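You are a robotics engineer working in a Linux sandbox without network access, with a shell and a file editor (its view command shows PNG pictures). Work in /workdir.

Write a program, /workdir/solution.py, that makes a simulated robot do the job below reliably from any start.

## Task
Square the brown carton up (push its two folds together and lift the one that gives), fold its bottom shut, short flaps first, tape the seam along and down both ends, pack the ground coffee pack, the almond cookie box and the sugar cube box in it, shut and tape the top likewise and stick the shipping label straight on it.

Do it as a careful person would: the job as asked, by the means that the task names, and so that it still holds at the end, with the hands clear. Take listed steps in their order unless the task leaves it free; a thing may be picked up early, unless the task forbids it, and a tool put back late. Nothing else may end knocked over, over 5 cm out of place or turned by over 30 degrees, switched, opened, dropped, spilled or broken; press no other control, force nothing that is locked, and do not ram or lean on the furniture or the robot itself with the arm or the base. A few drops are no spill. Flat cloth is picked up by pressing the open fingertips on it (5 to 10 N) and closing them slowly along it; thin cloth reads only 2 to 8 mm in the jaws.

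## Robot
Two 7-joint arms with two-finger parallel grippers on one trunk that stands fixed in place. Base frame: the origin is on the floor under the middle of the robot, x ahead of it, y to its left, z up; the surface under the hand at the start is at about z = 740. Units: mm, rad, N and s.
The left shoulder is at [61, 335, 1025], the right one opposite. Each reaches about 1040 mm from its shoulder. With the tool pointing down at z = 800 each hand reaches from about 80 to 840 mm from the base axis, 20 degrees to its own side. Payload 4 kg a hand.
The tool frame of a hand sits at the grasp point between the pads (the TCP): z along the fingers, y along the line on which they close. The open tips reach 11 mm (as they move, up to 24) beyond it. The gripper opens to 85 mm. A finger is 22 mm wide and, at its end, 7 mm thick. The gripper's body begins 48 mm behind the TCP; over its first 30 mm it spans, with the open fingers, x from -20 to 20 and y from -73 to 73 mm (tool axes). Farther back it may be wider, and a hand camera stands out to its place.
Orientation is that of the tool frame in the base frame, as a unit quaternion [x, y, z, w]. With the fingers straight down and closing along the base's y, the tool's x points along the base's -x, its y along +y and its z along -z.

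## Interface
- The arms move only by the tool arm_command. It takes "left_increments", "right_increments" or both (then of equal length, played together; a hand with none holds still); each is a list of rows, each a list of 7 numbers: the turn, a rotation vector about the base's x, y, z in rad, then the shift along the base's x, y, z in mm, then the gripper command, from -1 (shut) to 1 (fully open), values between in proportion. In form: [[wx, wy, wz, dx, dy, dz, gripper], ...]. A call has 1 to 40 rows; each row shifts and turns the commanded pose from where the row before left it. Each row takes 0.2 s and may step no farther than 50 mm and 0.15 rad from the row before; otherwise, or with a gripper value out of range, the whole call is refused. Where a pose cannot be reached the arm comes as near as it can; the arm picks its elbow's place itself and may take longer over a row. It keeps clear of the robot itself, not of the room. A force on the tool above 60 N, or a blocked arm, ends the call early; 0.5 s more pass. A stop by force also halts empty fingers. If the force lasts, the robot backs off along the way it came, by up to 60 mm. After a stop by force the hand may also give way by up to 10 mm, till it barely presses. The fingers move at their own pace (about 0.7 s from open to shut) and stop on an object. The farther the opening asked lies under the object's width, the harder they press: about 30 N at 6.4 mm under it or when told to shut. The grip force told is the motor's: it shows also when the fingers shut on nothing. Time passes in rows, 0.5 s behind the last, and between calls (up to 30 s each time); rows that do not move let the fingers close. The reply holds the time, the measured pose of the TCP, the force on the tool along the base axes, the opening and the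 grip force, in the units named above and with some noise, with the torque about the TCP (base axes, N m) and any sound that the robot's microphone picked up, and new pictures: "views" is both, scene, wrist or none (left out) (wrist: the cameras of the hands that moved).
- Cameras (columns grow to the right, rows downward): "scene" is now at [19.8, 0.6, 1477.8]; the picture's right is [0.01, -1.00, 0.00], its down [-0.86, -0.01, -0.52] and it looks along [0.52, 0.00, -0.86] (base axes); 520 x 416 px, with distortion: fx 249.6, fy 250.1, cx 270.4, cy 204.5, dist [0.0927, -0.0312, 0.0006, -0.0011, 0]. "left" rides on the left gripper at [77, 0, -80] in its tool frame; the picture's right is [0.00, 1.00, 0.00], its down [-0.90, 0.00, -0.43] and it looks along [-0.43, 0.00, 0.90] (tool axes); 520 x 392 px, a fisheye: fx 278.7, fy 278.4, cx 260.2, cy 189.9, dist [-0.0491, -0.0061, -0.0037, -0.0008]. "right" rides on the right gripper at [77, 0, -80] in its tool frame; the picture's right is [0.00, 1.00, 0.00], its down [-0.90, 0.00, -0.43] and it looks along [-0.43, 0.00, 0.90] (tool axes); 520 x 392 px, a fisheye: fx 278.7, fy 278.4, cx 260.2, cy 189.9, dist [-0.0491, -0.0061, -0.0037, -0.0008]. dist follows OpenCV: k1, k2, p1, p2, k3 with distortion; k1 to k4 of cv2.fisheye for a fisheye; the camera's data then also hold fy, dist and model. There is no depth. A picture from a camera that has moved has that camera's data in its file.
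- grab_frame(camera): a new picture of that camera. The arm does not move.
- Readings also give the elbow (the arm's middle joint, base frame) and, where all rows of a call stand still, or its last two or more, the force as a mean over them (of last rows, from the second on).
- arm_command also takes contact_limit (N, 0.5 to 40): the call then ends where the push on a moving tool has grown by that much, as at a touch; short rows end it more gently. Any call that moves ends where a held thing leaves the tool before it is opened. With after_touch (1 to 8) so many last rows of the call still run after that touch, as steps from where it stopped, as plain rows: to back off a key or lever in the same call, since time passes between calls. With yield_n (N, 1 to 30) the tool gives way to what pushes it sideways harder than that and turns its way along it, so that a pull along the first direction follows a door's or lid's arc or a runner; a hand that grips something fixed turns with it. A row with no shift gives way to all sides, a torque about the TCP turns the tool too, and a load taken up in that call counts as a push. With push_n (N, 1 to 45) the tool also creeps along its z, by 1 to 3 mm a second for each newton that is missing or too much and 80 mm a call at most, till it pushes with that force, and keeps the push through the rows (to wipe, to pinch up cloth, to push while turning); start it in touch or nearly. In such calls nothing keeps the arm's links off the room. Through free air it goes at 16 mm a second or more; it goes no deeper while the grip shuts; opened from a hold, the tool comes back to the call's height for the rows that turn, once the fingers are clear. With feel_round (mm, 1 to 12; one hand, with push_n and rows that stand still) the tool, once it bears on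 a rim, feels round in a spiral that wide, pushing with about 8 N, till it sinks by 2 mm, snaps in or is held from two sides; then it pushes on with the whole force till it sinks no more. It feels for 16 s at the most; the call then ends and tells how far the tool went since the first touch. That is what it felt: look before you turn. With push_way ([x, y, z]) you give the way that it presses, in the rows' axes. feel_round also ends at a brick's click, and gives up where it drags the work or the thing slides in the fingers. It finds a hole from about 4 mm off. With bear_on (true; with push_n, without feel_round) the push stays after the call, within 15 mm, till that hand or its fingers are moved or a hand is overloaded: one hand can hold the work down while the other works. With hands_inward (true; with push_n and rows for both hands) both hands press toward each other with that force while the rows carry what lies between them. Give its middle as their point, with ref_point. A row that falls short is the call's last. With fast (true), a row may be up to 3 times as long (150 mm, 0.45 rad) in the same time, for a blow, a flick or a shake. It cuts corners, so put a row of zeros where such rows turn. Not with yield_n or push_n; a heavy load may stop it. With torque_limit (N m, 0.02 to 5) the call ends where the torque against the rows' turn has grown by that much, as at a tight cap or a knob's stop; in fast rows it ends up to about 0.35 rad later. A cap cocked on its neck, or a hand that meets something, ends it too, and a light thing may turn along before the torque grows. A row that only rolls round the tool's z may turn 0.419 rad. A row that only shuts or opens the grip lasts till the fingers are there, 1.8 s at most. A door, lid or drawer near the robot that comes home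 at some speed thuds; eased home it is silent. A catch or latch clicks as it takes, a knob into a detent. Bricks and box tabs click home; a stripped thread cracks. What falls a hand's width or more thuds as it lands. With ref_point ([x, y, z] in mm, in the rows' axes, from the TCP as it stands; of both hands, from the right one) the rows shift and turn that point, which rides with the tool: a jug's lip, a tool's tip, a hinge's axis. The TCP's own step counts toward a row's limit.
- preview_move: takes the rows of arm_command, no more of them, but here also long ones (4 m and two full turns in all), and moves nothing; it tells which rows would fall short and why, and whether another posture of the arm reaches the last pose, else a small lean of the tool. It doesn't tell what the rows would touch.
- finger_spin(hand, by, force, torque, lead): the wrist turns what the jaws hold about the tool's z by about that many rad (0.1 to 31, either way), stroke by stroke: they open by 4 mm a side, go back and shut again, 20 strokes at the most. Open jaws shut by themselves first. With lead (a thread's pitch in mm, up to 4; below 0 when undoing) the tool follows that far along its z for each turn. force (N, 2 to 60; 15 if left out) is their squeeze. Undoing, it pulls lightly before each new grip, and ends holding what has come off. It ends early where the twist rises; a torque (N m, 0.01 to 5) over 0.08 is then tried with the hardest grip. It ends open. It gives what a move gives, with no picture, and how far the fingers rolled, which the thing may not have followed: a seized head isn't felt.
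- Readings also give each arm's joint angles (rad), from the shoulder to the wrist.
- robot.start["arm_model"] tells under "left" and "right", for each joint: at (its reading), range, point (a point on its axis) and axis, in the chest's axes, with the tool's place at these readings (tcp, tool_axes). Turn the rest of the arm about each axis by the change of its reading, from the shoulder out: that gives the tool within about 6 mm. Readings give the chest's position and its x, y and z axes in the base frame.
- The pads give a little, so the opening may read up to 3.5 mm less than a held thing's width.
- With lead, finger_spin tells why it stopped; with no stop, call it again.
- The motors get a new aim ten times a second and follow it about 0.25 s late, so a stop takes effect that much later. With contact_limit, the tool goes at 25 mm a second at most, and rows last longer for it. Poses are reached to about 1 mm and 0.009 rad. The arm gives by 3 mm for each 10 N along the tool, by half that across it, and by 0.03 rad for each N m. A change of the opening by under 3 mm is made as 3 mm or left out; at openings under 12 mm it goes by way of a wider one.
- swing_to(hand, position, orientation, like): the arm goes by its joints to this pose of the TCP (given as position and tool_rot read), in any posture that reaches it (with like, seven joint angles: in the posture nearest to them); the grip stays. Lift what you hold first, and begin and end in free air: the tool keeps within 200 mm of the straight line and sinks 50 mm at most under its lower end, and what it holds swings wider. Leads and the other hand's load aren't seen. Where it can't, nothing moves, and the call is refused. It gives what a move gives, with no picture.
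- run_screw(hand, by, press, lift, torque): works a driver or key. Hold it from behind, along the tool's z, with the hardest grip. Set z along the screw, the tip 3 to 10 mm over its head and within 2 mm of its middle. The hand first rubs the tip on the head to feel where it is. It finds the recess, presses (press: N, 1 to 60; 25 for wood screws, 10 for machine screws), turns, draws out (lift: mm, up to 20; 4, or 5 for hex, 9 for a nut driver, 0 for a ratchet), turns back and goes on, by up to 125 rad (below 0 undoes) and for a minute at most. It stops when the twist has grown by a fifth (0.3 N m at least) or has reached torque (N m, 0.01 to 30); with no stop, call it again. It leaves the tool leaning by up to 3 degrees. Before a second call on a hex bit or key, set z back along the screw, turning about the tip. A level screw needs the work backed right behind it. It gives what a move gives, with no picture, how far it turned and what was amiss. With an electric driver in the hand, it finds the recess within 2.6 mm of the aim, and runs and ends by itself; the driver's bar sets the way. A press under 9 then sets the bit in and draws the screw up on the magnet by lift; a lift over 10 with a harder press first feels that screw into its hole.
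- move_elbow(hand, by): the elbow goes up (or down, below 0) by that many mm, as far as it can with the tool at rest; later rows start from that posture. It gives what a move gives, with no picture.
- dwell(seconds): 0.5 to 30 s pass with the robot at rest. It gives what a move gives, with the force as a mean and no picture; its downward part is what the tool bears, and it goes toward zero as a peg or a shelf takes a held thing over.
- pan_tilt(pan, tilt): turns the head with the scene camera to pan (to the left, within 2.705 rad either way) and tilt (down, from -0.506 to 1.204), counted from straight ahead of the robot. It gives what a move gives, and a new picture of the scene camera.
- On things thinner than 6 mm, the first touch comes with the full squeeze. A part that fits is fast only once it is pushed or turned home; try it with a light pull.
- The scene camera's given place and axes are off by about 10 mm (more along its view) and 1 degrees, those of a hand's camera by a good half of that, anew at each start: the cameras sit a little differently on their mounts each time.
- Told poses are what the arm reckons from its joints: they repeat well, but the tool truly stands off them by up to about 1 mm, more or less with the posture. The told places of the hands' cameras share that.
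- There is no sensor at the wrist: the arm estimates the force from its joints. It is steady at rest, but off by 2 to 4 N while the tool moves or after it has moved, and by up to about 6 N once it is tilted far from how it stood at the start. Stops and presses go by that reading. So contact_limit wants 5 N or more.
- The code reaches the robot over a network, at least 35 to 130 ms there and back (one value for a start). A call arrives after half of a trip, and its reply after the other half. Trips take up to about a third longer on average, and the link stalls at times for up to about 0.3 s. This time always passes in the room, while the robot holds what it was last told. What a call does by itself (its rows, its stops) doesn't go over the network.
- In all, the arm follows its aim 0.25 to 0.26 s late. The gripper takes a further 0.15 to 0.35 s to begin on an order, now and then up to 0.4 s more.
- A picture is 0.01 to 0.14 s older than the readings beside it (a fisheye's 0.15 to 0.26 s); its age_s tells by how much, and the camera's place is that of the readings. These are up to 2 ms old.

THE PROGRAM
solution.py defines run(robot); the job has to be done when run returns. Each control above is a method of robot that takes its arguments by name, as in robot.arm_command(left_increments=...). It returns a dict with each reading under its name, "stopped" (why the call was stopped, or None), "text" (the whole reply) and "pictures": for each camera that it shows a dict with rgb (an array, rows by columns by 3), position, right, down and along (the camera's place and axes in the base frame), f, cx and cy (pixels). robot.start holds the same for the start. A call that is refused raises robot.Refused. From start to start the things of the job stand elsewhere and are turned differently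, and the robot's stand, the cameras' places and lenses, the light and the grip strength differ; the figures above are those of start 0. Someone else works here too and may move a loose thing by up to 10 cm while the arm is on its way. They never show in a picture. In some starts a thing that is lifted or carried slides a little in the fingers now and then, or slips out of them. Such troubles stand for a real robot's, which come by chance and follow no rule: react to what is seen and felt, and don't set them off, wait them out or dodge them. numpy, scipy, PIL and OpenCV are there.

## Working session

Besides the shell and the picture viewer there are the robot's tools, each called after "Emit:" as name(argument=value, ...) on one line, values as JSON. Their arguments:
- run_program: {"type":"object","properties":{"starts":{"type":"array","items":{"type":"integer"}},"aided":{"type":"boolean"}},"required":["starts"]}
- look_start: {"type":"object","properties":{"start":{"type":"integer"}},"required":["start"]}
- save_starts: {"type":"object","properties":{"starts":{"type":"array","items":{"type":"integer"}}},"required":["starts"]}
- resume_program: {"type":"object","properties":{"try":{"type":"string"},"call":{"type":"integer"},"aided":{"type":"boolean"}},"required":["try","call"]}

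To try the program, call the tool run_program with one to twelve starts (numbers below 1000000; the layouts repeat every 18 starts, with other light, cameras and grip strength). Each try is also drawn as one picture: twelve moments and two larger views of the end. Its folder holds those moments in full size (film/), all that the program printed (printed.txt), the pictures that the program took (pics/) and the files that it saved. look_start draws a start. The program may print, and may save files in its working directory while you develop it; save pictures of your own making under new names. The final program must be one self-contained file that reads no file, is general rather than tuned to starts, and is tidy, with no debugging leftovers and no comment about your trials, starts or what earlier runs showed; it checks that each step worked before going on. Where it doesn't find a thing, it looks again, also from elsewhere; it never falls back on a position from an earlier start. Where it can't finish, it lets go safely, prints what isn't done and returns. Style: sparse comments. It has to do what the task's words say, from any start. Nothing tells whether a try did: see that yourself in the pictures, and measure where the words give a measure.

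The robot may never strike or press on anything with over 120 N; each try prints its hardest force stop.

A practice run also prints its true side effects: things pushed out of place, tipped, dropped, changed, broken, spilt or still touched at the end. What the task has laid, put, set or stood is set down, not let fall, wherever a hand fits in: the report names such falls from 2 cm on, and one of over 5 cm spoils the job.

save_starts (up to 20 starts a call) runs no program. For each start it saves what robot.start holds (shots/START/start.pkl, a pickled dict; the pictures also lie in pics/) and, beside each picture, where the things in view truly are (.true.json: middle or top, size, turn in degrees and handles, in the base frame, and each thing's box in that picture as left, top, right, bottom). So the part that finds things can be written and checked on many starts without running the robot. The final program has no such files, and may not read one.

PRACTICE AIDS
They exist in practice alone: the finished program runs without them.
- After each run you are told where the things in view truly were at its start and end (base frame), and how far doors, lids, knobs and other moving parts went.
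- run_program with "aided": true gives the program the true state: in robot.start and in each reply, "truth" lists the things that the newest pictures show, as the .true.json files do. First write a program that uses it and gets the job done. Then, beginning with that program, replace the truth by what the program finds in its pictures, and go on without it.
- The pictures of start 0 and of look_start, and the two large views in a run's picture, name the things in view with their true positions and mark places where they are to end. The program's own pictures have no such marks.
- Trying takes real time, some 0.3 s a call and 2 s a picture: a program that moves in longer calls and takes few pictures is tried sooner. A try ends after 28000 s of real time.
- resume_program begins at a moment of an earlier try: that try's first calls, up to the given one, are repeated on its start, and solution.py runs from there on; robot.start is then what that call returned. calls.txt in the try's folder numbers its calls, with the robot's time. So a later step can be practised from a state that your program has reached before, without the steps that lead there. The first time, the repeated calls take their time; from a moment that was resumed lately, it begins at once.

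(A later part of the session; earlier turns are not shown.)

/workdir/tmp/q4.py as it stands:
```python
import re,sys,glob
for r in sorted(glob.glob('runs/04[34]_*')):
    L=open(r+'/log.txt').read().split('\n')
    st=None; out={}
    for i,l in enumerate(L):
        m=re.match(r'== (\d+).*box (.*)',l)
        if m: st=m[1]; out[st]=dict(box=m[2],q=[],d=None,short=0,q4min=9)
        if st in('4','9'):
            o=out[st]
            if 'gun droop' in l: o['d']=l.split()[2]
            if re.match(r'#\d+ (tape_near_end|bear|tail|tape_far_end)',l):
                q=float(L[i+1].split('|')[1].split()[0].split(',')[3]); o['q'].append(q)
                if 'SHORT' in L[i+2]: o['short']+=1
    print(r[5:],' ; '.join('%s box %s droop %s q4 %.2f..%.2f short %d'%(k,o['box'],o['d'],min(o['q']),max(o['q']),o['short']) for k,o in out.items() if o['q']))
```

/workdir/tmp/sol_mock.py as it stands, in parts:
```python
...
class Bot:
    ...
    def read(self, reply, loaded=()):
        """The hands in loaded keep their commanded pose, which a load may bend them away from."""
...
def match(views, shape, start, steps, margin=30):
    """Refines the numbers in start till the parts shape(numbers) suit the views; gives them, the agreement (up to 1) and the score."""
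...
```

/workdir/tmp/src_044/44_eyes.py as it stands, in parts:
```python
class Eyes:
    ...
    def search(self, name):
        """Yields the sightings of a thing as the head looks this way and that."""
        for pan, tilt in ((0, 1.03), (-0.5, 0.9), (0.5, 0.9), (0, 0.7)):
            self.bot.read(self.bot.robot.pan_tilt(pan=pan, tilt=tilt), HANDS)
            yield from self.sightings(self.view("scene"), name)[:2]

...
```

View /workdir/tmp/m.png

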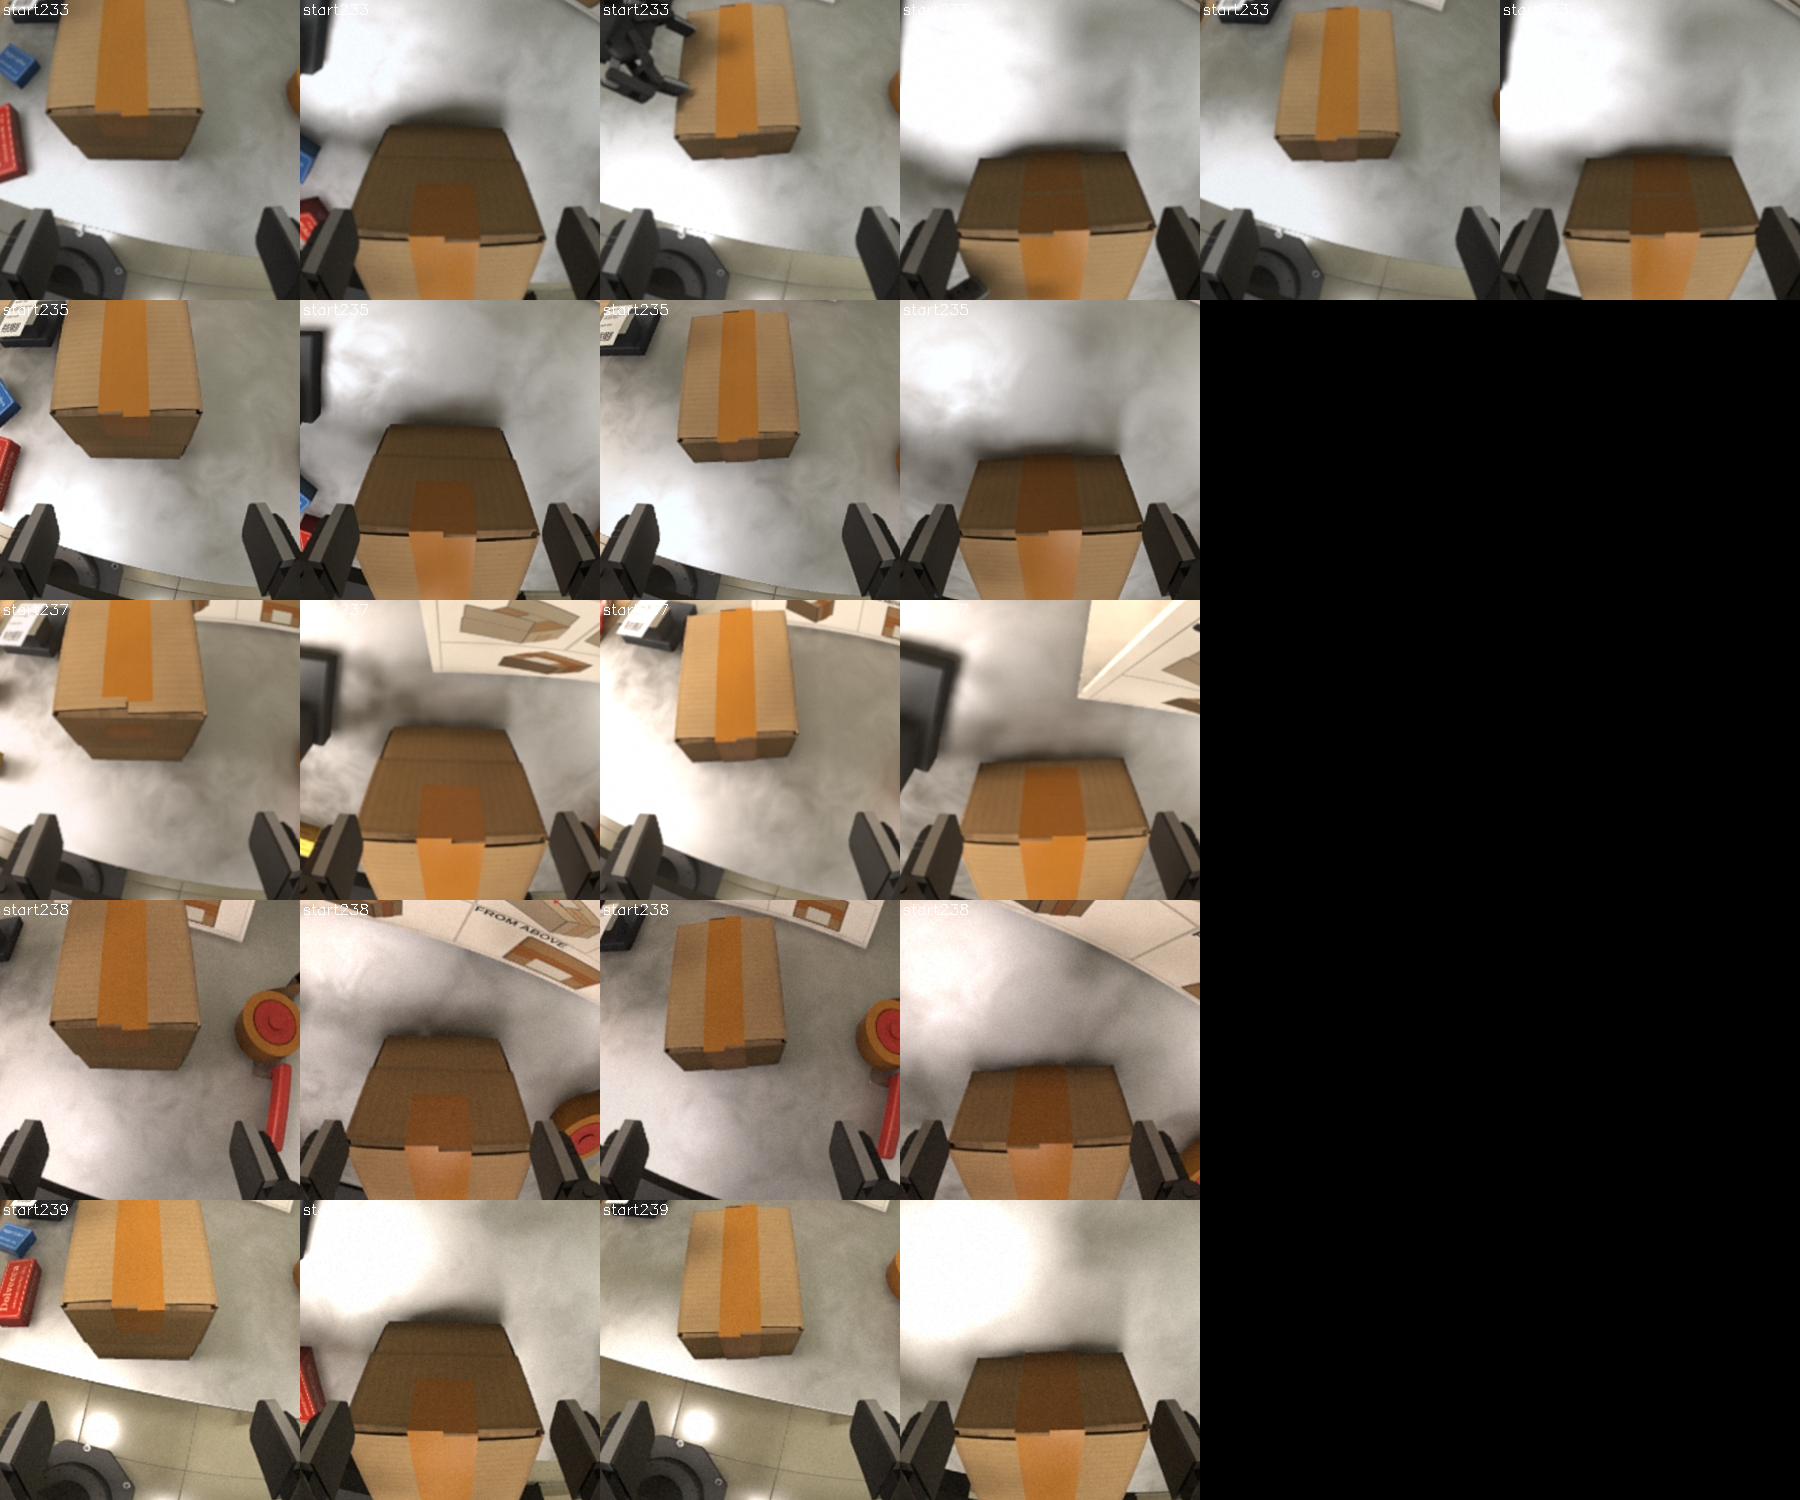

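```bash
cd /workdir; cat > tmp/zoom.py <<'E'
import sys,json,glob,cv2,numpy as np
ims=[]
for run in sys.argv[1:]:
    pics=sorted(p for p in glob.glob(f'/workdir/runs/{run}/pics/*.png') if not p.split('/')[-1].startswith('000'))
    seen=[json.loads(l) for l in open(f'/workdir/runs/{run}/seen.jsonl')]
    ps=[p for d,p in zip(seen,pics) if d['tag']=='peek inspect']
    row=[]
    for p in ps[0:4:2]:
        im=cv2.imread(p)[120:215,185:305]
        im=np.clip(im.astype(float)*1.5,0,255).astype(np.uint8)
        im=cv2.resize(im,None,fx=2,fy=2,interpolation=cv2.INTER_CUBIC); cv2.putText(im,run[4:],(2,14),0,0.5,(0,0,255),1); row.append(im)
    while len(row)<2: row.append(np.zeros((190,240,3),np.uint8))
    ims.append(np.hstack(row))
while len(ims)%3: ims.append(ims[0]*0)
cv2.imwrite('/workdir/tmp/m.png',np.vstack([np.hstack(ims[i:i+3]) for i in range(0,len(ims),3)]))
E
python3 tmp/zoom.py $(ls runs | grep ^046_); sed -i "s#runs/04\[34\]_\*#runs/046_*#" tmp/q4.py; python3 tmp/q4.py
```

```text
046_start221 4 box 523 -195 11.5 droop 8.5 q4 0.70..2.23 short 0 ; 9 box 525 -204 13.9 droop 35.8 q4 0.69..2.50 short 0
046_start223 4 box 487 -215 14.9 droop -0.5 q4 0.74..2.10 short 0 ; 9 box 494 -213 18.6 droop 0.2 q4 0.64..2.00 short 0
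046_start232 4 box 509 -231 11.2 droop 37.6 q4 0.95..2.47 short 0
046_start233 4 box 491 -210 13.4 droop 36.7 q4 1.00..2.49 short 0 ; 9 box 495 -211 12.3 droop 37.6 q4 1.11..2.54 short 12
046_start235 4 box 487 -225 14.8 droop -0.7 q4 0.70..2.08 short 0 ; 9 box 503 -241 13.3 droop -0.9 q4 0.67..2.03 short 0
046_start237 4 box 489 -212 14.2 droop -1.6 q4 0.74..2.12 short 0 ; 9 box 487 -187 20.0 droop -0.8 q4 0.69..2.05 short 0
046_start238 4 box 476 -218 15.4 droop 4.1 q4 0.81..2.14 short 0 ; 9 box 472 -172 20.5 droop 4.4 q4 0.85..2.16 short 0
046_start239 4 box 528 -190 12.1 droop -0.3 q4 0.60..2.12 short 0 ; 9 box 532 -206 13.6 droop 3.5 q4 0.58..2.08 short 0
046_start240 4 box 507 -215 10.6 droop 35.0 q4 0.99..2.52 short 0 ; 9 box 520 -212 13.5 droop 39.1 q4 1.05..2.52 short 0
046_start241 4 box 492 -216 16.0 droop -0.7 q4 0.65..2.08 short 0 ; 9 box 487 -211 19.6 droop -0.2 q4 0.66..2.06 short 0
046_start242 4 box 486 -214 15.5 droop 0.1 q4 0.73..2.10 short 0 ; 9 box 489 -221 16.2 droop 0.6 q4 0.73..2.07 short 0
046_start243 4 box 546 -181 12.3 droop 1.5 q4 0.46..2.11 short 0 ; 9 box 551 -164 15.8 droop 5.0 q4 0.45..2.09 short 0
```

View /workdir/tmp/m.png

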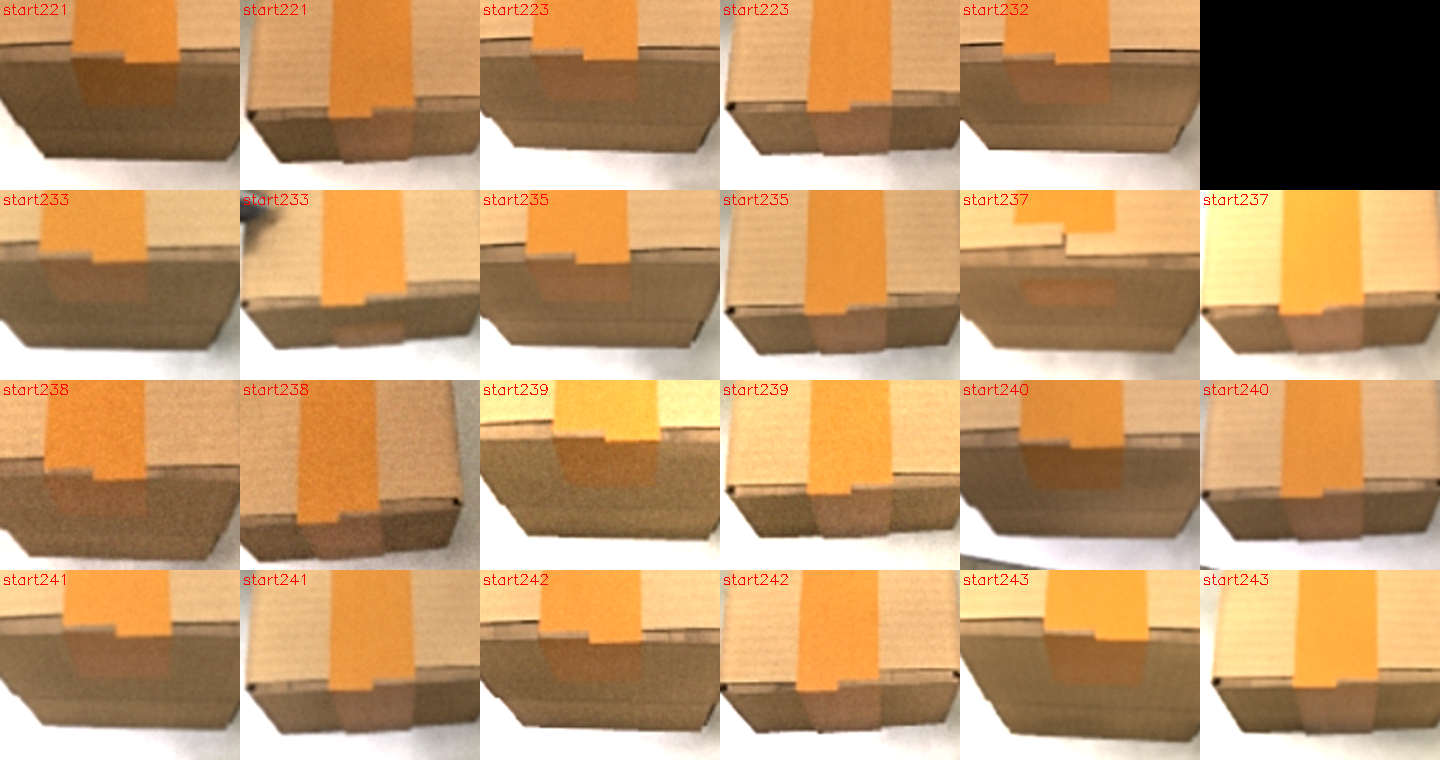

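```bash
cd /workdir; awk '/^== 4/{f=1} /^== 5/{f=0} f' runs/046_start237/log.txt | grep -v "^        q " | cut -c1-200 | sed -n '12,75p'; echo; awk '/^== 4/{f=1} /^== 5/{f=0} f' runs/046_start242/log.txt | grep -v "^        q " | grep -A1 "lay_strip\|tape_near\|lay:" | cut -c1-200 | tail -22
```

```text
   gun droop -0.6 q 0.90 [-41.7 -17.    1.7] TRUE -0.2 [-40.9 -16.6   1.4]
#146 bear:1806 t=302 |l 443,-220,922 F-1,1,18 w88 |r 597,-186,1056 F1,-0,-5 w22
   roller 116.9 0.2 130.6 lean -12.0  aim 118.0 130.0  F [ 0.5 -0.2 -5. ]
#147 bear:1806 t=303 |l 443,-220,922 F-1,1,18 w88 |r 596,-187,1057 F1,0,-4 w22
   roller 117.0 -0.7 131.1 lean -12.6  aim 115.0 130.0  F [ 0.8  0.  -4.4]
#148 bear:1806 t=304 |l 443,-220,922 F-1,1,18 w88 |r 595,-188,1056 F3,1,-4 w22
   roller 116.9 -1.1 131.0 lean -12.9  aim 113.5 130.0  F [ 2.9  0.3 -4.1]
#149 bear:1806 t=305 |l 443,-220,922 F-1,1,18 w88 |r 594,-189,1056 F4,1,-4 w22 heard=rip
   roller 116.4 -1.8 131.0 lean -13.1  aim 112.0 130.0  F [ 4.4  0.2 -4. ]
#150 bear:1806 t=307 |l 443,-220,922 F-1,1,18 w88 |r 592,-189,1057 F5,1,-4 w22
   roller 115.1 -1.7 131.5 lean -13.3  aim 110.5 130.0  F [ 4.8  0.1 -4.2]
#151 tail:1818 t=309 |l 443,-220,922 F-1,1,18 w88 |r 590,-189,1099 F4,1,-4 w22 heard=rip, rip
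   roller 113.4 -1.5 173.7 lean -13.2  aim 109.0 171.5  F [ 3.9  0.  -3.5]
#152 tape_far_end:1833 t=313 |l 443,-220,922 F-1,1,18 w88 |r 562,-195,1111 F1,-1,2 w22 heard=rip
   roller 79.1 0.1 185.3 lean -12.1  aim 80.0 182.0  F [ 0.9 -0.9  2.4]
#153 tape_far_end:1834 t=314 |l 443,-220,922 F-1,1,18 w88 |r 560,-196,1110 F0,-1,2 w22
   roller 77.2 -0.2 185.0 lean -12.1  aim 78.0 182.0  F [ 0.2 -0.7  2.4]
#154 lay_strip:1855 t=315 |l 443,-220,922 F-1,1,18 w88 |r 558,-196,1110 F1,0,4 w22
   roller 75.7 -0.0 185.0 lean -12.2  aim 76.0 180.5  F [ 0.6 -0.1  4.4]
#155 lay_strip:1858 t=316 |l 436,-198,948 F-2,0,2 w85 |r 558,-197,1111 F-0,-1,-3 w22 STOP row 3 (left hand): the held thing left the tool; the commanded pose is now the measured one
#156 lay_strip:1858 t=319 |l 474,-147,946 F-2,-2,1 w85 |r 559,-195,1110 F-1,-1,5 w22
#157 lay_strip:1859 t=321 |l 475,-149,928 F-4,2,27 w86 |r 559,-196,1110 F-0,-2,5 w22
   T side c=476,-144,861 yaw=-166.0 tilt=90 bb=90 bw=92 fb=90 ft=-2 lb=90 lw=88 rb=90 rt=0 rw=88
   gun droop -1.6 q 0.89 [-41.4 -17.2   2.1] TRUE -0.7 [-40.7 -17.1   1.7]
#160 lay_strip:1862 t=330 |l 475,-150,928 F-3,0,27 w86 |r 267,-270,1051 F-0,-0,-1 w22 heard=rip, rip, rip, rip
#161 lay_strip:1862 t=331 |l 475,-150,928 F-3,0,27 w86 |r 268,-270,1051 F-0,-1,-1 w22
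   roller -97.3 -1.0 182.4 lean -56.2  aim -96.0 180.5  F [-0.6 -0.4 -0.8]
#162 tape_near_end:1838 t=334 |l 475,-150,928 F-3,0,27 w86 |r 246,-275,1041 F1,-0,-3 w22
   roller -119.3 -0.0 172.1 lean -56.2  aim -118.0 170.0  F [ 0.7 -0.5 -3.2]
#163 bear:1806 t=336 |l 475,-150,928 F-3,0,27 w86 |r 250,-274,1035 F-2,-0,-3 w22
   roller -115.8 -0.3 165.7 lean -56.0  aim -114.0 164.9  F [-1.6  0.3 -3.4]
#164 bear:1806 t=337 |l 476,-150,928 F-3,0,27 w86 |r 252,-273,1036 F-3,-1,-3 w22
   roller -114.6 0.4 165.1 lean -55.5  aim -111.0 164.9  F [-3.2  0.2 -3.3]
#165 tail:1818 t=340 |l 476,-150,928 F-3,0,27 w86 |r 253,-274,1001 F-3,-1,-4 w22 heard=snap, rip
   roller -114.0 0.2 130.0 lean -55.4  aim -109.5 129.8  F [-3.3 -0.3 -3.8]
#166 tape_near_end:1841 t=342 |l 476,-150,928 F-3,0,27 w86 |r 274,-268,1019 F-3,-1,-5 w22 heard=rip
   roller -113.2 -0.0 129.9 lean -46.7  aim -109.5 129.8  F [-2.7 -0.1 -5.1]
#167 lay_strip:1864 t=343 |l 476,-150,928 F-3,0,27 w86 |r 275,-268,1034 F-1,-0,-4 w22
   roller -134.8 0.1 131.3 lean -38.6  aim -135.0 130.0  F [-1.  -0.2 -4.1]
   T cut c=476,-145,861 yaw=-166.0 tilt=90 bb=90 bw=92 fb=90 ft=-2 lb=90 lw=88 rb=90 rt=0 rw=88
#169 lay_strip:1866 t=345 |l 476,-150,928 F-3,-0,26 w86 |r 408,-410,1116 F-0,1,-4 w22 heard=snap
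   roller -80.5 -170.2 197.4 lean -25.4  aim -80.0 196.0  F [-0.2  0.9 -3.5]
#170 lay_strip:1867 t=347 |l 454,-69,1031 F-0,-2,0 w85 |r 408,-410,1116 F-0,0,-4 w22
#171 lower_gun:1768 t=350 |l 455,-69,1031 F-0,-1,-0 w85 |r 377,-570,1022 F-0,1,-4 w22
#172 lower_gun:1769 t=352 |l 455,-69,1031 F1,-0,-1 w85 |r 379,-570,791 F-0,2,-4 w22
#173 lower_gun:1770 t=353 |l 455,-69,1031 F0,-0,-1 w85 |r 379,-570,771 F1,-0,-4 w22
#174 lower_gun:1771 t=355 |l 454,-69,1031 F0,-0,-0 w85 |r 379,-570,771 F0,0,-1 w56
#175 lower_gun:1772 t=356 |l 454,-69,1031 F0,-0,-1 w85 |r 379,-570,882 F-0,-0,0 w56
   found tape gun 421 -552 0.4 q 0.89 ERR 1.5 -0.0 -0.6
#177 tape:1880 t=359 |l 455,-69,1031 F-0,-1,-1 w85 |r 450,-500,1061 F1,1,-1 w85
   posture right -1.00 -> -1.00 None
#178 tape:1880 t=363 |l 454,-69,1031 F0,-1,1 w85 |r 293,-283,1032 F1,1,1 w85
   SHORT right hand : row 7 (row 7: joint 4 at its end (1 is at the shoulder); short by 23.0 mm and 0.07 rad)
   SHORT in travel
   posture right -1.00 -> -1.00 None
#179 tape:1880 t=364 |l 454,-69,1031 F0,-1,1 w85 |r 292,-282,1033 F-0,0,1 w85
   SHORT right hand : row 2 (row 2: joint 4 at its end (1 is at the shoulder); short by 10.0 mm and 0.035 rad)
   SHORT in travel
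   T inspect c=475,-139,861 yaw=-166.0 tilt=90 bb=90 bw=92 fb=90 ft=1 lb=90 lw=88 rb=90 rt=0 rw=88
   posture right 0.01 -> 0.33 [ 0.26  0.91  0.    0.49 -0.    1.84 -0.01]
#181 tape:1880 t=365 |l 454,-69,1031 F0,-1,1 w85 |r 291,-283,1090 F0,1,1 w85
#182 tape:1880 t=373 |l 454,-69,1031 F-0,-0,2 w85 |r 624,-179,1090 F0,0,-0 w85
#183 tape:1880 t=375 |l 454,-69,1031 F-0,-0,2 w85 |r 651,-170,970 F-0,1,-1 w85
   T inspect c=475,-139,861 yaw=-166.0 tilt=90 bb=90 bw=92 fb=90 ft=1 lb=90 lt=0 lw=88 rb=90 rw=88

#151 lay_strip:1858 t=304 |l 427,-202,948 F-1,-0,0 w85 |r 554,-196,1113 F4,3,-1 w22 STOP row 3 (left hand): the held thing left the tool; the commanded pose is now the measured one
#152 lay_strip:1858 t=307 |l 469,-149,946 F-0,-1,2 w85 |r 555,-197,1112 F2,3,7 w22
#153 lay_strip:1859 t=309 |l 471,-151,928 F1,2,25 w86 |r 555,-198,1112 F3,2,6 w22
   T side c=470,-147,861 yaw=-164.0 tilt=90 bb=90 bw=93 fb=90 ft=-1 lb=90 lw=87 rb=90 rt=0 rw=87
--
#156 lay_strip:1862 t=318 |l 470,-151,928 F0,2,25 w86 |r 266,-279,1051 F2,2,2 w22 heard=rip, rip, rip, rip, rip
#157 lay_strip:1862 t=319 |l 470,-151,928 F0,2,25 w86 |r 266,-279,1051 F2,2,2 w22
   roller -95.3 -0.7 183.0 lean -56.4  aim -96.0 181.0  F [2.1 1.3 1.8]
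#158 tape_near_end:1838 t=322 |l 470,-151,928 F0,2,25 w86 |r 245,-285,1039 F3,2,-2 w22
   roller -118.6 -1.6 169.3 lean -55.8  aim -118.0 170.0  F [ 3.   1.2 -2.1]
--
#162 tape_near_end:1841 t=329 |l 471,-151,928 F0,2,25 w86 |r 272,-277,1021 F-1,0,-4 w22
   roller -114.7 0.4 129.8 lean -45.9  aim -111.0 132.3  F [-1.2  0.5 -3.8]
#163 tape_near_end:1841 t=331 |l 471,-151,928 F1,2,25 w86 |r 284,-273,1030 F-3,1,-1 w22 heard=snap
   roller -115.2 0.3 130.6 lean -41.1  aim -111.0 132.3  F [-2.6  2.2 -1.1]
#164 lay_strip:1864 t=332 |l 470,-151,928 F0,2,25 w86 |r 274,-277,1034 F3,3,-2 w22
   roller -133.4 -0.6 130.0 lean -38.4  aim -135.0 130.0  F [ 3.7  2.3 -2.2]
--
#166 lay_strip:1866 t=334 |l 470,-151,928 F0,2,25 w86 |r 410,-416,1115 F2,2,-4 w22
   roller -79.4 -171.4 195.2 lean -25.2  aim -80.0 196.0  F [ 2.6  1.9 -4.3]
#167 lay_strip:1867 t=335 |l 449,-72,1032 F0,-2,2 w85 |r 410,-416,1116 F2,3,-4 w22
#168 lower_gun:1768 t=339 |l 448,-72,1031 F-0,-2,2 w85 |r 490,-577,1020 F-1,1,-5 w22
```

```bash
cd /workdir; cat > tmp/near.py <<'E'
import re,sys,glob
for r in sorted(glob.glob(sys.argv[1])):
    L=[l for l in open(r+'/log.txt').read().split('\n') if not l.startswith('        q ')]
    st=None; out=''; on=False; d=''
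    for i,l in enumerate(L):
        m=re.match(r'== (\d+)',l)
        if m: st=m[1]
        if 'gun droop' in l: d=l.split()[2]
        m=re.match(r'#\d+ (\w+):',l)
        if not m: continue
        if m[1]=='tape_near_end' and not on: on=True; out=''
        if on:
            if m[1] in('lower_gun','return_gun','tape','peer'): 
                print(r[5:].replace('start',''),st,'d',d,out); on=False; continue
            h=re.search(r'heard=([a-z, ]+)',l); h=''.join(w.strip()[0] for w in h[1].split(',') if w.strip()) if h else ''
            ro=[x for x in L[i+1:i+3] if x.startswith('   roller')]
            ro=ro[0].split() if ro else None
            if m[1]=='lay_strip': out+=' L'+h
            else: out+=' %s(%s)%s'%(m[1][0] if m[1]!='tape_near_end' else 'n', '%.0f,%.0f'%(float(ro[1]),float(ro[3])-(176 if st=='4' else 110)) if ro else '',h.upper())
E
python3 tmp/near.py 'runs/04[346]_*' | cut -c1-190
```

```text
043_199 4 d 36.0  n(-117,-5) b(-113,-6) b(-111,-6) b(-109,-8) b(-106,-8)R t(-106,-47)R n(-103,-44) n(-105,-45)S
043_199 9 d 35.9  n(-117,-14) b(-114,-12) b(-111,-11) b(-109,-12) b(-108,-13)R t(-108,-52)RSR n(-106,-49)S
043_200 4 d -0.3  n(-120,-9) b(-114,-8) b(-114,-9)R t(-110,-48) t(-117,-6) b(-117,-6) b(-114,-6) b(-112,-7) b(-112,-9) b(-112,-9) b(-112,-10) t(-106,-49)R n(-104,-46) n(-107,-46)S
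043_200 9 d -0.2  n(-119,-10) b(-117,-12) b(-117,-12) b(-116,-12) t(-115,-51) t(-117,-6) b(-117,-6) b(-116,-7) b(-116,-9) b(-115,-9) b(-115,-10) b(-114,-10) b(-113,-10) b(-112,-10) t(-108,-5
043_201 4 d 0.9  n(-118,-4) b(-115,-5)R t(-114,-46) t(-118,-5) b(-118,-5) b(-115,-5) b(-114,-5) b(-113,-7) b(-113,-7) b(-111,-8) b(-110,-9) t(-108,-48)R n(-106,-47) n(-107,-46)S
043_201 9 d 1.1  n(-118,-6) b(-112,-4) b(-110,-3) b(-110,-3) b(-110,-2) b(-109,-2) b(-107,-2) b(-106,-2) b(-106,-2) t(-103,-28) t(-108,-5) b(-108,-5) b(-106,-5) b(-102,-5) b(-99,-5) b(-96,-5
043_202 4 d 36.3  n(-116,-9) b(-115,-11) b(-112,-11)R t(-112,-50)R n(-110,-48) n(-112,-48)S
043_202 9 d 37.1  n(-116,-6)R b(-114,-7)R t(-114,-47)R n(-113,-46) n(-114,-45)S
043_205 4 d 0.8  n(-118,-5) b(-115,-4)R t(-114,-45)R n(-114,-44) n(-114,-45)S
043_205 9 d 0.7  n(-119,-6) b(-116,-6) b(-115,-6) b(-115,-6) b(-115,-6) t(-114,-48) t(-118,-4) b(-118,-4) b(-115,-4) b(-113,-3) b(-113,-3) b(-112,-3) b(-108,-0) b(-107,0) b(-107,1) b(-106,0)
043_206 4 d 1.9  n(-119,-8) b(-117,-9) b(-116,-10) b(-115,-11)R t(-114,-50)R n(-113,-46)R n(-114,-46)S
043_206 9 d 7.2  n(-118,-6)R b(-116,-6) b(-116,-8) b(-115,-9) b(-114,-9) b(-113,-9) t(-113,-49) t(-116,-4) b(-115,-4) b(-114,-5) b(-113,-7) b(-113,-8) b(-113,-8) b(-112,-8) t(-109,-47)S t(-1
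043_207 4 d 36.0  n(-115,-4) b(-111,-4) b(-110,-5) b(-109,-8)R t(-108,-46)R n(-106,-44) n(-106,-44)S
043_207 9 d 36.1  n(-118,-11) b(-114,-11) b(-113,-12) b(-112,-14)R t(-112,-52)RSR n(-110,-48)
044_216 4 d 33.2  n(-119,-5) b(-116,-10) b(-115,-11)R t(-113,-46)R n(-112,-45) n(-112,-45)S
044_216 9 d 36.0  n(-120,-6) b(-117,-9) b(-116,-10) t(-116,-46)RR n(-115,-46) n(-116,-46)S
044_218 4 d 5.0  n(-118,-5) b(-116,-11) b(-114,-12)R t(-113,-46)R n(-112,-45) n(-113,-46)S
044_218 9 d 6.0  n(-116,-5) b(-115,-10)R b(-114,-11) t(-113,-47)R n(-112,-47) n(-113,-46)S
044_220 4 d 20.3  n(-117,-7) b(-116,-11) b(-115,-12)R t(-114,-46)R n(-114,-46) n(-115,-46)S
044_220 9 d 1.2  n(-118,-10) b(-115,-10) b(-114,-11)R t(-113,-46)R n(-113,-45) n(-114,-45)S
044_221 4 d 8.3  n(-118,-5) b(-115,-10) b(-114,-12)R t(-113,-46)R n(-112,-45) n(-113,-45)S
044_221 9 d 35.5  n(-107,2) b(-107,2) b(-105,-4) b(-106,-8) t() l() l()S
044_224 4 d 0.4  n(-118,-6) b(-116,-11) b(-116,-11) b(-115,-11)R t(-114,-47)R n(-114,-46) n(-114,-46)S
044_224 9 d -0.0  n(-118,-6) b(-116,-10) b(-116,-10) t(-115,-47)RR n(-114,-46) n(-115,-47)S
044_226 4 d 35.0  n(-118,-6) b(-114,-9) b(-113,-10) b(-111,-11)R t(-110,-47)R n(-109,-46) n(-109,-46)S
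044_226 9 d 35.2  n(-118,-7)R b(-115,-9) b(-113,-10) b(-111,-11)R t(-110,-46)R n(-109,-45)S
044_227 4 d 4.7  n(-120,-7) b(-116,-9) b(-115,-9) t(-114,-47)R n(-113,-46) n(-113,-46)S
044_227 9 d 33.9  n(-120,-8) b(-116,-9) b(-115,-10) b(-115,-10)R t(-114,-47)R n(-114,-46) n(-114,-45)S
044_228 4 d 35.3  n(-118,-7) b(-115,-9) b(-113,-10) b(-111,-11)R t(-109,-46)R n(-108,-45) n(-109,-45)S
044_228 9 d 35.8  n(-120,-5) b(-115,-10) b(-114,-11) b(-114,-11) t(-112,-47) t(-118,-9) b(-118,-9) b(-115,-9) b(-112,-9) b(-112,-11) t(-110,-47)RR n(-109,-46)S
044_229 4 d 4.3  n(-119,-4) b(-116,-10) b(-116,-11) b(-116,-11) t(-114,-47)RR n(-114,-46) n(-114,-46)S
044_229 9 d -0.9  n(-120,-7) b(-115,-8) b(-115,-9)R t(-114,-48)R n(-114,-48) n(-114,-47)S
044_230 4 d 3.6  n(-119,-7) b(-118,-10) t(-118,-47)R n(-116,-47) n(-118,-46)S
044_230 9 d 2.3  n(-120,-8) b(-118,-10) t(-117,-47)R n(-116,-46) n(-117,-45)S
044_231 4 d 4.5  n(-119,-5) b(-116,-10) b(-115,-11) b(-115,-11)R t(-114,-46)R n(-114,-47) n(-114,-46)S
044_231 9 d 1.8  n(-118,-7) b(-116,-9) b(-114,-11)R t(-114,-46)R n(-113,-45) n(-114,-45)S
046_221 4 d 8.5  n(-118,-5) b(-115,-9) b(-113,-10) b(-113,-11)R t(-112,-46)R n(-110,-46) n(-111,-46)S L L L
046_221 9 d 35.8  n(-119,-6) b(-115,-10) b(-114,-11)R t(-114,-46)R n(-114,-45) n(-115,-46)S L L L
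046_223 4 d -0.5  n(-118,-7) b(-115,-10) b(-114,-11)R t(-114,-46)R n(-113,-46) n(-113,-45)S L L L
046_223 9 d 0.2  n(-118,-8) b(-115,-8) b(-114,-10)R t(-113,-46)R n(-112,-45) n(-113,-45)S L L L
046_232 4 d 37.6  n(-118,-8) b(-114,-9) b(-113,-10) b(-111,-11)R t(-109,-46)R n(-108,-45) n(-110,-45)S L L L
046_233 4 d 36.7  n(-117,-6) b(-114,-9) b(-112,-10) b(-110,-11)R b(-108,-11) t(-106,-46)R n(-105,-45) n(-106,-45)S L L L
046_233 9 d 37.0  n(-98,3) b(-106,-2) b(-110,-7) t(-107,-15) t(-109,-22) b(-116,-15) b(-116,-15) t(-116,-15) t(-117,-18) b(-117,-17) b(-116,-16) b(-114,-15) b(-113,-13) b(-111,-12) b(-109,-1
046_233 9 d 37.6  n(-116,-7) b(-112,-9) b(-111,-10) b(-109,-11)R b(-108,-11) t(-106,-47)R n(-104,-45)S L L L
046_235 4 d -0.7  n(-117,-4) b(-116,-12) b(-114,-12)R t(-114,-47)R n(-113,-46) n(-114,-46)S L L L
046_235 9 d -0.9  n(-118,-5) b(-117,-9) b(-116,-11)R t(-115,-46)R n(-115,-46) n(-115,-46)S L L L
046_237 4 d -1.6  n(-119,-4) b(-116,-10) b(-115,-11) t(-114,-46)SR n(-113,-46)R L Ls L
046_237 9 d -0.8  n(-117,-4) b(-116,-11)R b(-115,-12) t(-113,-46)R n(-112,-44) n(-113,-44)S L L L
046_238 4 d 4.1  n(-117,-5) b(-116,-10) b(-114,-12)R t(-114,-46)R n(-113,-46) n(-114,-45)S L L L
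046_238 9 d 4.4  n(-118,-6) b(-117,-10)R t(-116,-47)R n(-115,-46) n(-116,-46)S L L L
046_239 4 d -0.3  n(-118,-5) b(-115,-10) b(-114,-11)R t(-113,-46)R n(-113,-46) n(-113,-46)S L L L
046_239 9 d 3.5  n(-119,-9) b(-116,-10) b(-115,-10)R t(-114,-47)R n(-114,-46) n(-115,-46)S L L L
046_240 4 d 35.0  n(-118,-6) b(-115,-10) b(-113,-10) b(-111,-12)R t(-110,-46)R n(-108,-44) n(-109,-45)S L L L
046_240 9 d 39.1  n(-118,-7) b(-114,-8) b(-113,-10) b(-111,-11)R t(-110,-47)R n(-110,-45) n(-110,-45)S L L L
046_241 4 d -0.7  n(-119,-7) b(-117,-9)R t(-116,-47)R n(-115,-47) n(-116,-47)S L L L
046_241 9 d 4.1  n(-119,-10)R b(-118,-9) t(-117,-48)R n(-117,-47) n(-118,-46)S L L L
046_242 4 d 0.1  n(-119,-7) b(-117,-10) b(-116,-11)R t(-115,-46)R n(-115,-46) n(-115,-45)S L L L
046_242 9 d 0.6  n(-120,-8) b(-117,-10) b(-116,-11) t(-116,-46)R n(-116,-45) n(-117,-45)S L L L
046_243 4 d 1.5  n(-120,-8) b(-116,-9) b(-115,-9) t(-114,-46)R n(-113,-46)R n(-114,-46)S L L L
046_243 9 d 5.0  n(-117,-5) b(-116,-10) b(-114,-11)R t(-113,-47)R n(-112,-47) n(-113,-46)S L L L
```

```bash
cd /workdir; cat > tmp/offs.py <<'E'
import re,sys,glob
for r in sorted(glob.glob(sys.argv[1])):
    L=[l for l in open(r+'/log.txt').read().split('\n') if not l.startswith('        q ')]
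    st=None; d=''; a=None
    for i,l in enumerate(L):
        m=re.match(r'== (\d+)',l)
        if m: st=m[1]
        if 'gun droop' in l: d=l.split('droop')[1]
        if l.startswith('   roller'):
            w=l.replace('[',' ').replace(']',' ').split()
            if w[7]=='76.0': a=(float(w[3])-float(w[8]),float(w[-1]),float(w[8])-(176 if st=='4' else 110))
            if w[7]=='-96.0':
                n=[x for x in L[i-3:i] if 'heard' in x]
                print(r[5:].replace('start',''),st,'over %.1f  off76 %.1f F %.1f   off-96 %.1f F %.1f a %s b %s'%(a[2],a[0],a[1],float(w[3])-float(w[8]),float(w[-1]),w[1],w[2]),sum(x.count('rip') for x in n),'droop',d.split()[0], d.split('TRUE')[1].split()[0] if 'TRUE' in d else '')
E
python3 tmp/offs.py 'runs/04[46]_*' | cut -c1-190
```

```text
044_216 4 over 5.0  off76 4.0 F 6.1   off-96 1.2 F -0.7 a -96.3 b 0.8 6 droop 33.2 34.0
044_216 9 over 2.0  off76 4.3 F 4.6   off-96 2.7 F -0.9 a -96.8 b 0.5 6 droop 36.0 36.6
044_218 4 over 4.7  off76 4.5 F 9.1   off-96 0.5 F 0.5 a -95.7 b 1.1 5 droop 5.0 5.0
044_218 9 over 1.7  off76 4.5 F 7.2   off-96 1.3 F -1.6 a -94.6 b 0.8 5 droop 6.0 5.1
044_220 4 over 4.5  off76 4.6 F 3.5   off-96 2.2 F 2.0 a -92.6 b 0.8 6 droop 20.3 20.2
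044_220 9 over 1.5  off76 4.6 F 2.9   off-96 0.4 F -1.0 a -93.3 b 1.2 6 droop 1.2 1.8
044_221 4 over 4.6  off76 4.6 F 7.3   off-96 2.2 F 2.3 a -95.4 b -0.1 5 droop 8.3 7.9
044_221 9 over 1.2  off76 4.3 F 6.2   off-96 2.0 F 3.2 a -94.6 b 0.6 6 droop 35.5 35.1
044_223 4 over 3.5  off76 2.5 F -4.8   off-96 3.0 F -0.8 a -94.1 b 2.1 0 droop 29.4 30.1
044_224 4 over 4.4  off76 4.5 F 1.0   off-96 1.7 F -3.3 a -95.2 b 1.8 5 droop 0.4 -0.2
044_224 9 over 1.7  off76 4.5 F 0.6   off-96 1.6 F -4.5 a -95.1 b -1.3 6 droop -0.0 -0.5
044_226 4 over 4.2  off76 4.5 F 5.2   off-96 2.6 F -0.9 a -94.3 b -0.5 6 droop 35.0 34.8
044_226 9 over 1.1  off76 4.4 F 4.1   off-96 1.6 F -1.4 a -93.0 b 1.4 5 droop 35.2 34.9
044_227 4 over 5.3  off76 4.4 F 6.2   off-96 0.6 F 1.6 a -95.6 b -0.6 5 droop 4.7 4.6
044_227 9 over 1.2  off76 4.4 F 8.7   off-96 1.4 F 4.6 a -94.1 b 0.4 5 droop 33.9 33.2
044_228 4 over 4.3  off76 4.4 F 8.8   off-96 0.5 F 2.0 a -94.9 b -0.4 6 droop 35.3 35.3
044_228 9 over 0.9  off76 4.5 F 6.2   off-96 1.2 F 2.6 a -97.6 b -0.0 5 droop 35.8 36.0
044_229 4 over 4.1  off76 4.5 F 5.9   off-96 1.5 F -0.3 a -96.4 b 2.2 5 droop 4.3 4.2
044_229 9 over 1.0  off76 4.6 F 6.7   off-96 0.9 F 3.3 a -96.2 b -0.6 6 droop -0.9 -0.5
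044_230 4 over 4.4  off76 4.6 F 4.3   off-96 1.3 F -0.2 a -96.0 b -0.2 5 droop 3.6 4.4
044_230 9 over 1.4  off76 4.4 F 5.2   off-96 0.2 F 0.4 a -96.6 b 1.1 6 droop 2.3 2.8
044_231 4 over 4.9  off76 4.7 F 2.9   off-96 1.9 F -4.9 a -96.0 b -0.6 4 droop 4.5 4.0
044_231 9 over 2.4  off76 4.3 F 1.9   off-96 -0.3 F -3.2 a -94.8 b -0.6 6 droop 1.8 1.7
046_221 4 over 4.4  off76 4.8 F 7.5   off-96 2.6 F 0.3 a -95.3 b -0.2 6 droop 8.5 8.7
046_221 9 over 1.1  off76 4.6 F 5.4   off-96 2.5 F 1.6 a -95.6 b 1.1 7 droop 35.8 35.7
046_223 4 over 4.7  off76 4.6 F 5.1   off-96 1.4 F 0.4 a -94.1 b -1.2 6 droop -0.5 -0.3
046_223 9 over 1.8  off76 4.5 F 3.7   off-96 0.8 F -1.3 a -95.3 b 0.1 7 droop 0.2 0.4
046_232 4 over 4.3  off76 4.4 F 4.3   off-96 0.3 F -0.8 a -94.0 b -0.3 7 droop 37.6 38.1
046_233 4 over 3.7  off76 4.4 F 8.4   off-96 0.6 F 5.4 a -94.3 b -0.8 7 droop 36.7 36.8
046_233 9 over 0.4  off76 4.4 F 8.3   off-96 1.9 F 4.2 a -93.8 b 1.6 6 droop 37.0 36.4
046_233 9 over 0.9  off76 4.3 F 8.3   off-96 1.2 F 5.4 a -92.8 b 0.5 6 droop 37.6 37.6
046_235 4 over 4.9  off76 4.2 F 7.3   off-96 1.1 F 1.5 a -95.4 b -1.1 6 droop -0.7 -0.2
046_235 9 over 1.6  off76 4.3 F 8.0   off-96 1.8 F 0.4 a -95.7 b 0.6 6 droop -0.9 0.1
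046_237 4 over 4.5  off76 4.5 F 4.4   off-96 1.9 F -0.8 a -97.3 b -1.0 5 droop -1.6 -0.7
046_237 9 over 1.6  off76 4.4 F 5.3   off-96 2.3 F -1.8 a -94.3 b 1.0 6 droop -0.8 -0.6
046_238 4 over 4.9  off76 4.3 F -0.5   off-96 2.0 F -6.5 a -95.0 b -0.6 6 droop 4.1 3.9
046_238 9 over 1.6  off76 4.4 F -0.7   off-96 2.0 F -7.8 a -94.6 b 0.8 7 droop 4.4 3.9
046_239 4 over 4.5  off76 4.4 F 6.8   off-96 1.7 F 2.4 a -95.2 b 0.5 6 droop -0.3 0.0
046_239 9 over 1.5  off76 4.4 F 6.9   off-96 1.2 F 2.2 a -93.6 b 1.3 7 droop 3.5 3.7
046_240 4 over 4.6  off76 4.4 F 5.0   off-96 1.2 F -0.8 a -95.0 b -0.8 7 droop 35.0 35.3
046_240 9 over 1.0  off76 4.7 F 4.6   off-96 2.1 F -0.3 a -93.8 b -0.2 6 droop 39.1 39.5
046_241 4 over 5.0  off76 4.4 F 4.0   off-96 0.8 F 0.2 a -95.1 b 0.3 6 droop -0.7 -0.7
046_241 9 over 1.9  off76 4.4 F 6.8   off-96 0.4 F -0.2 a -94.4 b 1.1 6 droop 4.1 4.0
046_242 4 over 5.0  off76 4.5 F 7.2   off-96 2.0 F 1.8 a -95.3 b -0.7 6 droop 0.1 -0.4
046_242 9 over 2.0  off76 4.4 F 5.7   off-96 2.2 F 1.2 a -94.9 b -0.3 8 droop 0.6 0.7
046_243 4 over 4.8  off76 4.6 F 1.2   off-96 0.7 F -0.4 a -96.4 b 1.8 6 droop 1.5 1.6
046_243 9 over 1.8  off76 4.5 F 3.0   off-96 1.8 F -1.0 a -94.4 b 1.2 7 droop 5.0 5.8
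```

```bash
cd /workdir; cat mk.py; cat mockall.sh; ls; sed -n 1,30p mock.py 2>/dev/null | head -50
```

```text
"""mk.py [truth|final] [until=K] [resume=RUN:STAGE] [nopeek] -> solution.py"""
import sys,re,glob,py_compile,pickle,base64
a=sys.argv[1:]; opt=dict(x.split('=') for x in a if '=' in x)
files=sorted(glob.glob('/workdir/src/[0-9]*.py'))
if 'truth' in a: files=[f for f in files if '44_eyes' not in f]
if 'final' in a: files=[f for f in files if '05_dbg' not in f and '45_truth' not in f]
parts=[open(f).read() for f in files]
if 'truth' not in a: parts=[p.split('\n\nclass Eyes:\n    """Stand-in')[0] for p in parts]
s=''.join(parts)
if 'final' in a: s=''.join(l for l in s.splitlines(True) if not re.search(r'\bdbg\w*\(',l))
r=None
if 'resume' in opt:
    run,k=opt['resume'].split(':'); r=open(f'/workdir/runs/{run}/stage{k}.txt').read(); print('resume at call',pickle.loads(base64.b64decode(r))['calls'])
s=s.replace('RESUME, UNTIL, PEEK = None, 99, True','RESUME, UNTIL, PEEK = %r, %s, %s'%(r,opt.get('until',99),'nopeek' not in a))
s=s.replace('INSPECT = False','INSPECT = %s'%('inspect' in a)).replace('KNOWN, START = None','KNOWN, START = '+open('/workdir/tmp/known.json').read())
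out=opt.get('out','/workdir/solution.py'); open(out,'w').write(s); py_compile.compile(out,doraise=True); print(s.count('\n'),'lines')
#!/bin/bash
cd /workdir; python3 mk.py truth out=tmp/sol_mock.py >/dev/null || exit
(python3 mock.py ${1:-35} 0 2 4 6 8 10 12 14 16 > tmp/k1 2>&1 & python3 mock.py ${2:-0} 1 3 5 7 9 11 13 15 17 > tmp/k2 2>&1; wait); cat tmp/k1 tmp/k2 | sed -e 's/left/L/g;s/right/R/g' -e 's/ calls=[0-9]* cpu=[0-9]*//' | grep -v '^ *$' | cut -c1-200
__pycache__
build.sh
cutexp.py
data.py
dev
dv.py
ed.py
exp.py
exps
insp.py
kmap.py
known.py
lg
lib.py
maps.py
maps2.py
mk.py
mock.py
mockall.sh
mont.py
pic.py
pics
runs
shots
solution.py
src
start0
tl
tmp
tools_view.py
tp.py
walls.py
"""Kinematic stand-in: python3 mock.py DROOP S... ; reports unreachable rows, near misses with things and between the hands."""
import sys,json,numpy as np,importlib.util,os,time
os.environ['MOCK_DROOP']=sys.argv[1]
from scipy.spatial.transform import Rotation as Rot
from scipy.spatial import cKDTree
import dv,maps
LEAF=json.load(open('/workdir/tmp/leaf.json')) if os.path.exists('/workdir/tmp/leaf.json') else {}
class Refused(Exception): pass
class Mock:
    Refused=Refused
    def __init__(s,n,m):
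        s.m=m; s.start=dv.start(n); T=maps.layout(n)
        if 'carton leaflet' not in T: T['carton leaflet']=LEAF.get(str(n%18)) or dict(centre=[max(p[0] for p in maps.rect(T['brown carton']['centre'],T['brown carton']['yaw'],-100,240,-120,120))+130,-250,873],yaw=-90)
        s.start['truth']=[dict(t,name=k) for k,t in T.items()]; s.t=0; s.tp=0; s.n=0; s.pics=0; s.notes={}; s.swings=[]
        s.arm={h:m.Arm(s.start,h) for h in m.HANDS}; s.q={h:s.arm[h].at.copy() for h in m.HANDS}
        s.p={h:np.array(s.start[h+'_position']) for h in m.HANDS}; s.R={h:Rot.from_quat(s.start[h+'_tool_rot']).as_matrix() for h in m.HANDS}; s.w={h:85 for h in m.HANDS}
    def where(s):
        w=s.m.dbg_where().split(':')[0]
        return {'fold_short':'shut','tape_far_end':'tape','tape_near_end':'tape','bear':'tape','take_label':'label'}.get(w,w)
    def note(s,kind,v):
        k=(s.m.dbg_where(),kind); s.notes[k]=min(s.notes.get(k,1e9),v)
    def reply(s,stop=None,heard=''):
        r=dict(s.start); r.update(text='',t=s.t,stopped=stop,heard=heard); s.n+=1; w=s.where(); job=s.m.JOB[0]
        for h in s.m.HANDS:
            r[h+'_position']=list(s.p[h]); r[h+'_tool_rot']=list(Rot.from_matrix(s.R[h]).as_quat()); r[h+'_joint angles']=list(s.q[h])
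            r[h+'_grip_width']=21 if w=='fetch_gun' and s.w[h]==0 else s.w[h]+6 if w in('pick','put_down') else s.w[h]
            r[h+'_elbow']=list(s.arm[h].forward(s.q[h])[2][3]); F=np.zeros(3)
            if w=='carry' and np.linalg.norm(s.p['left']-s.p['right'])<200: F[1]=12*s.m.SIDE[h]
            if w=='hold_seam' and s.p[h][2]<(920 if job.box and 'ground coffee pack' in job.places else 854): F[2]=23
            r[h+'_wrist_force']=list(F)
```

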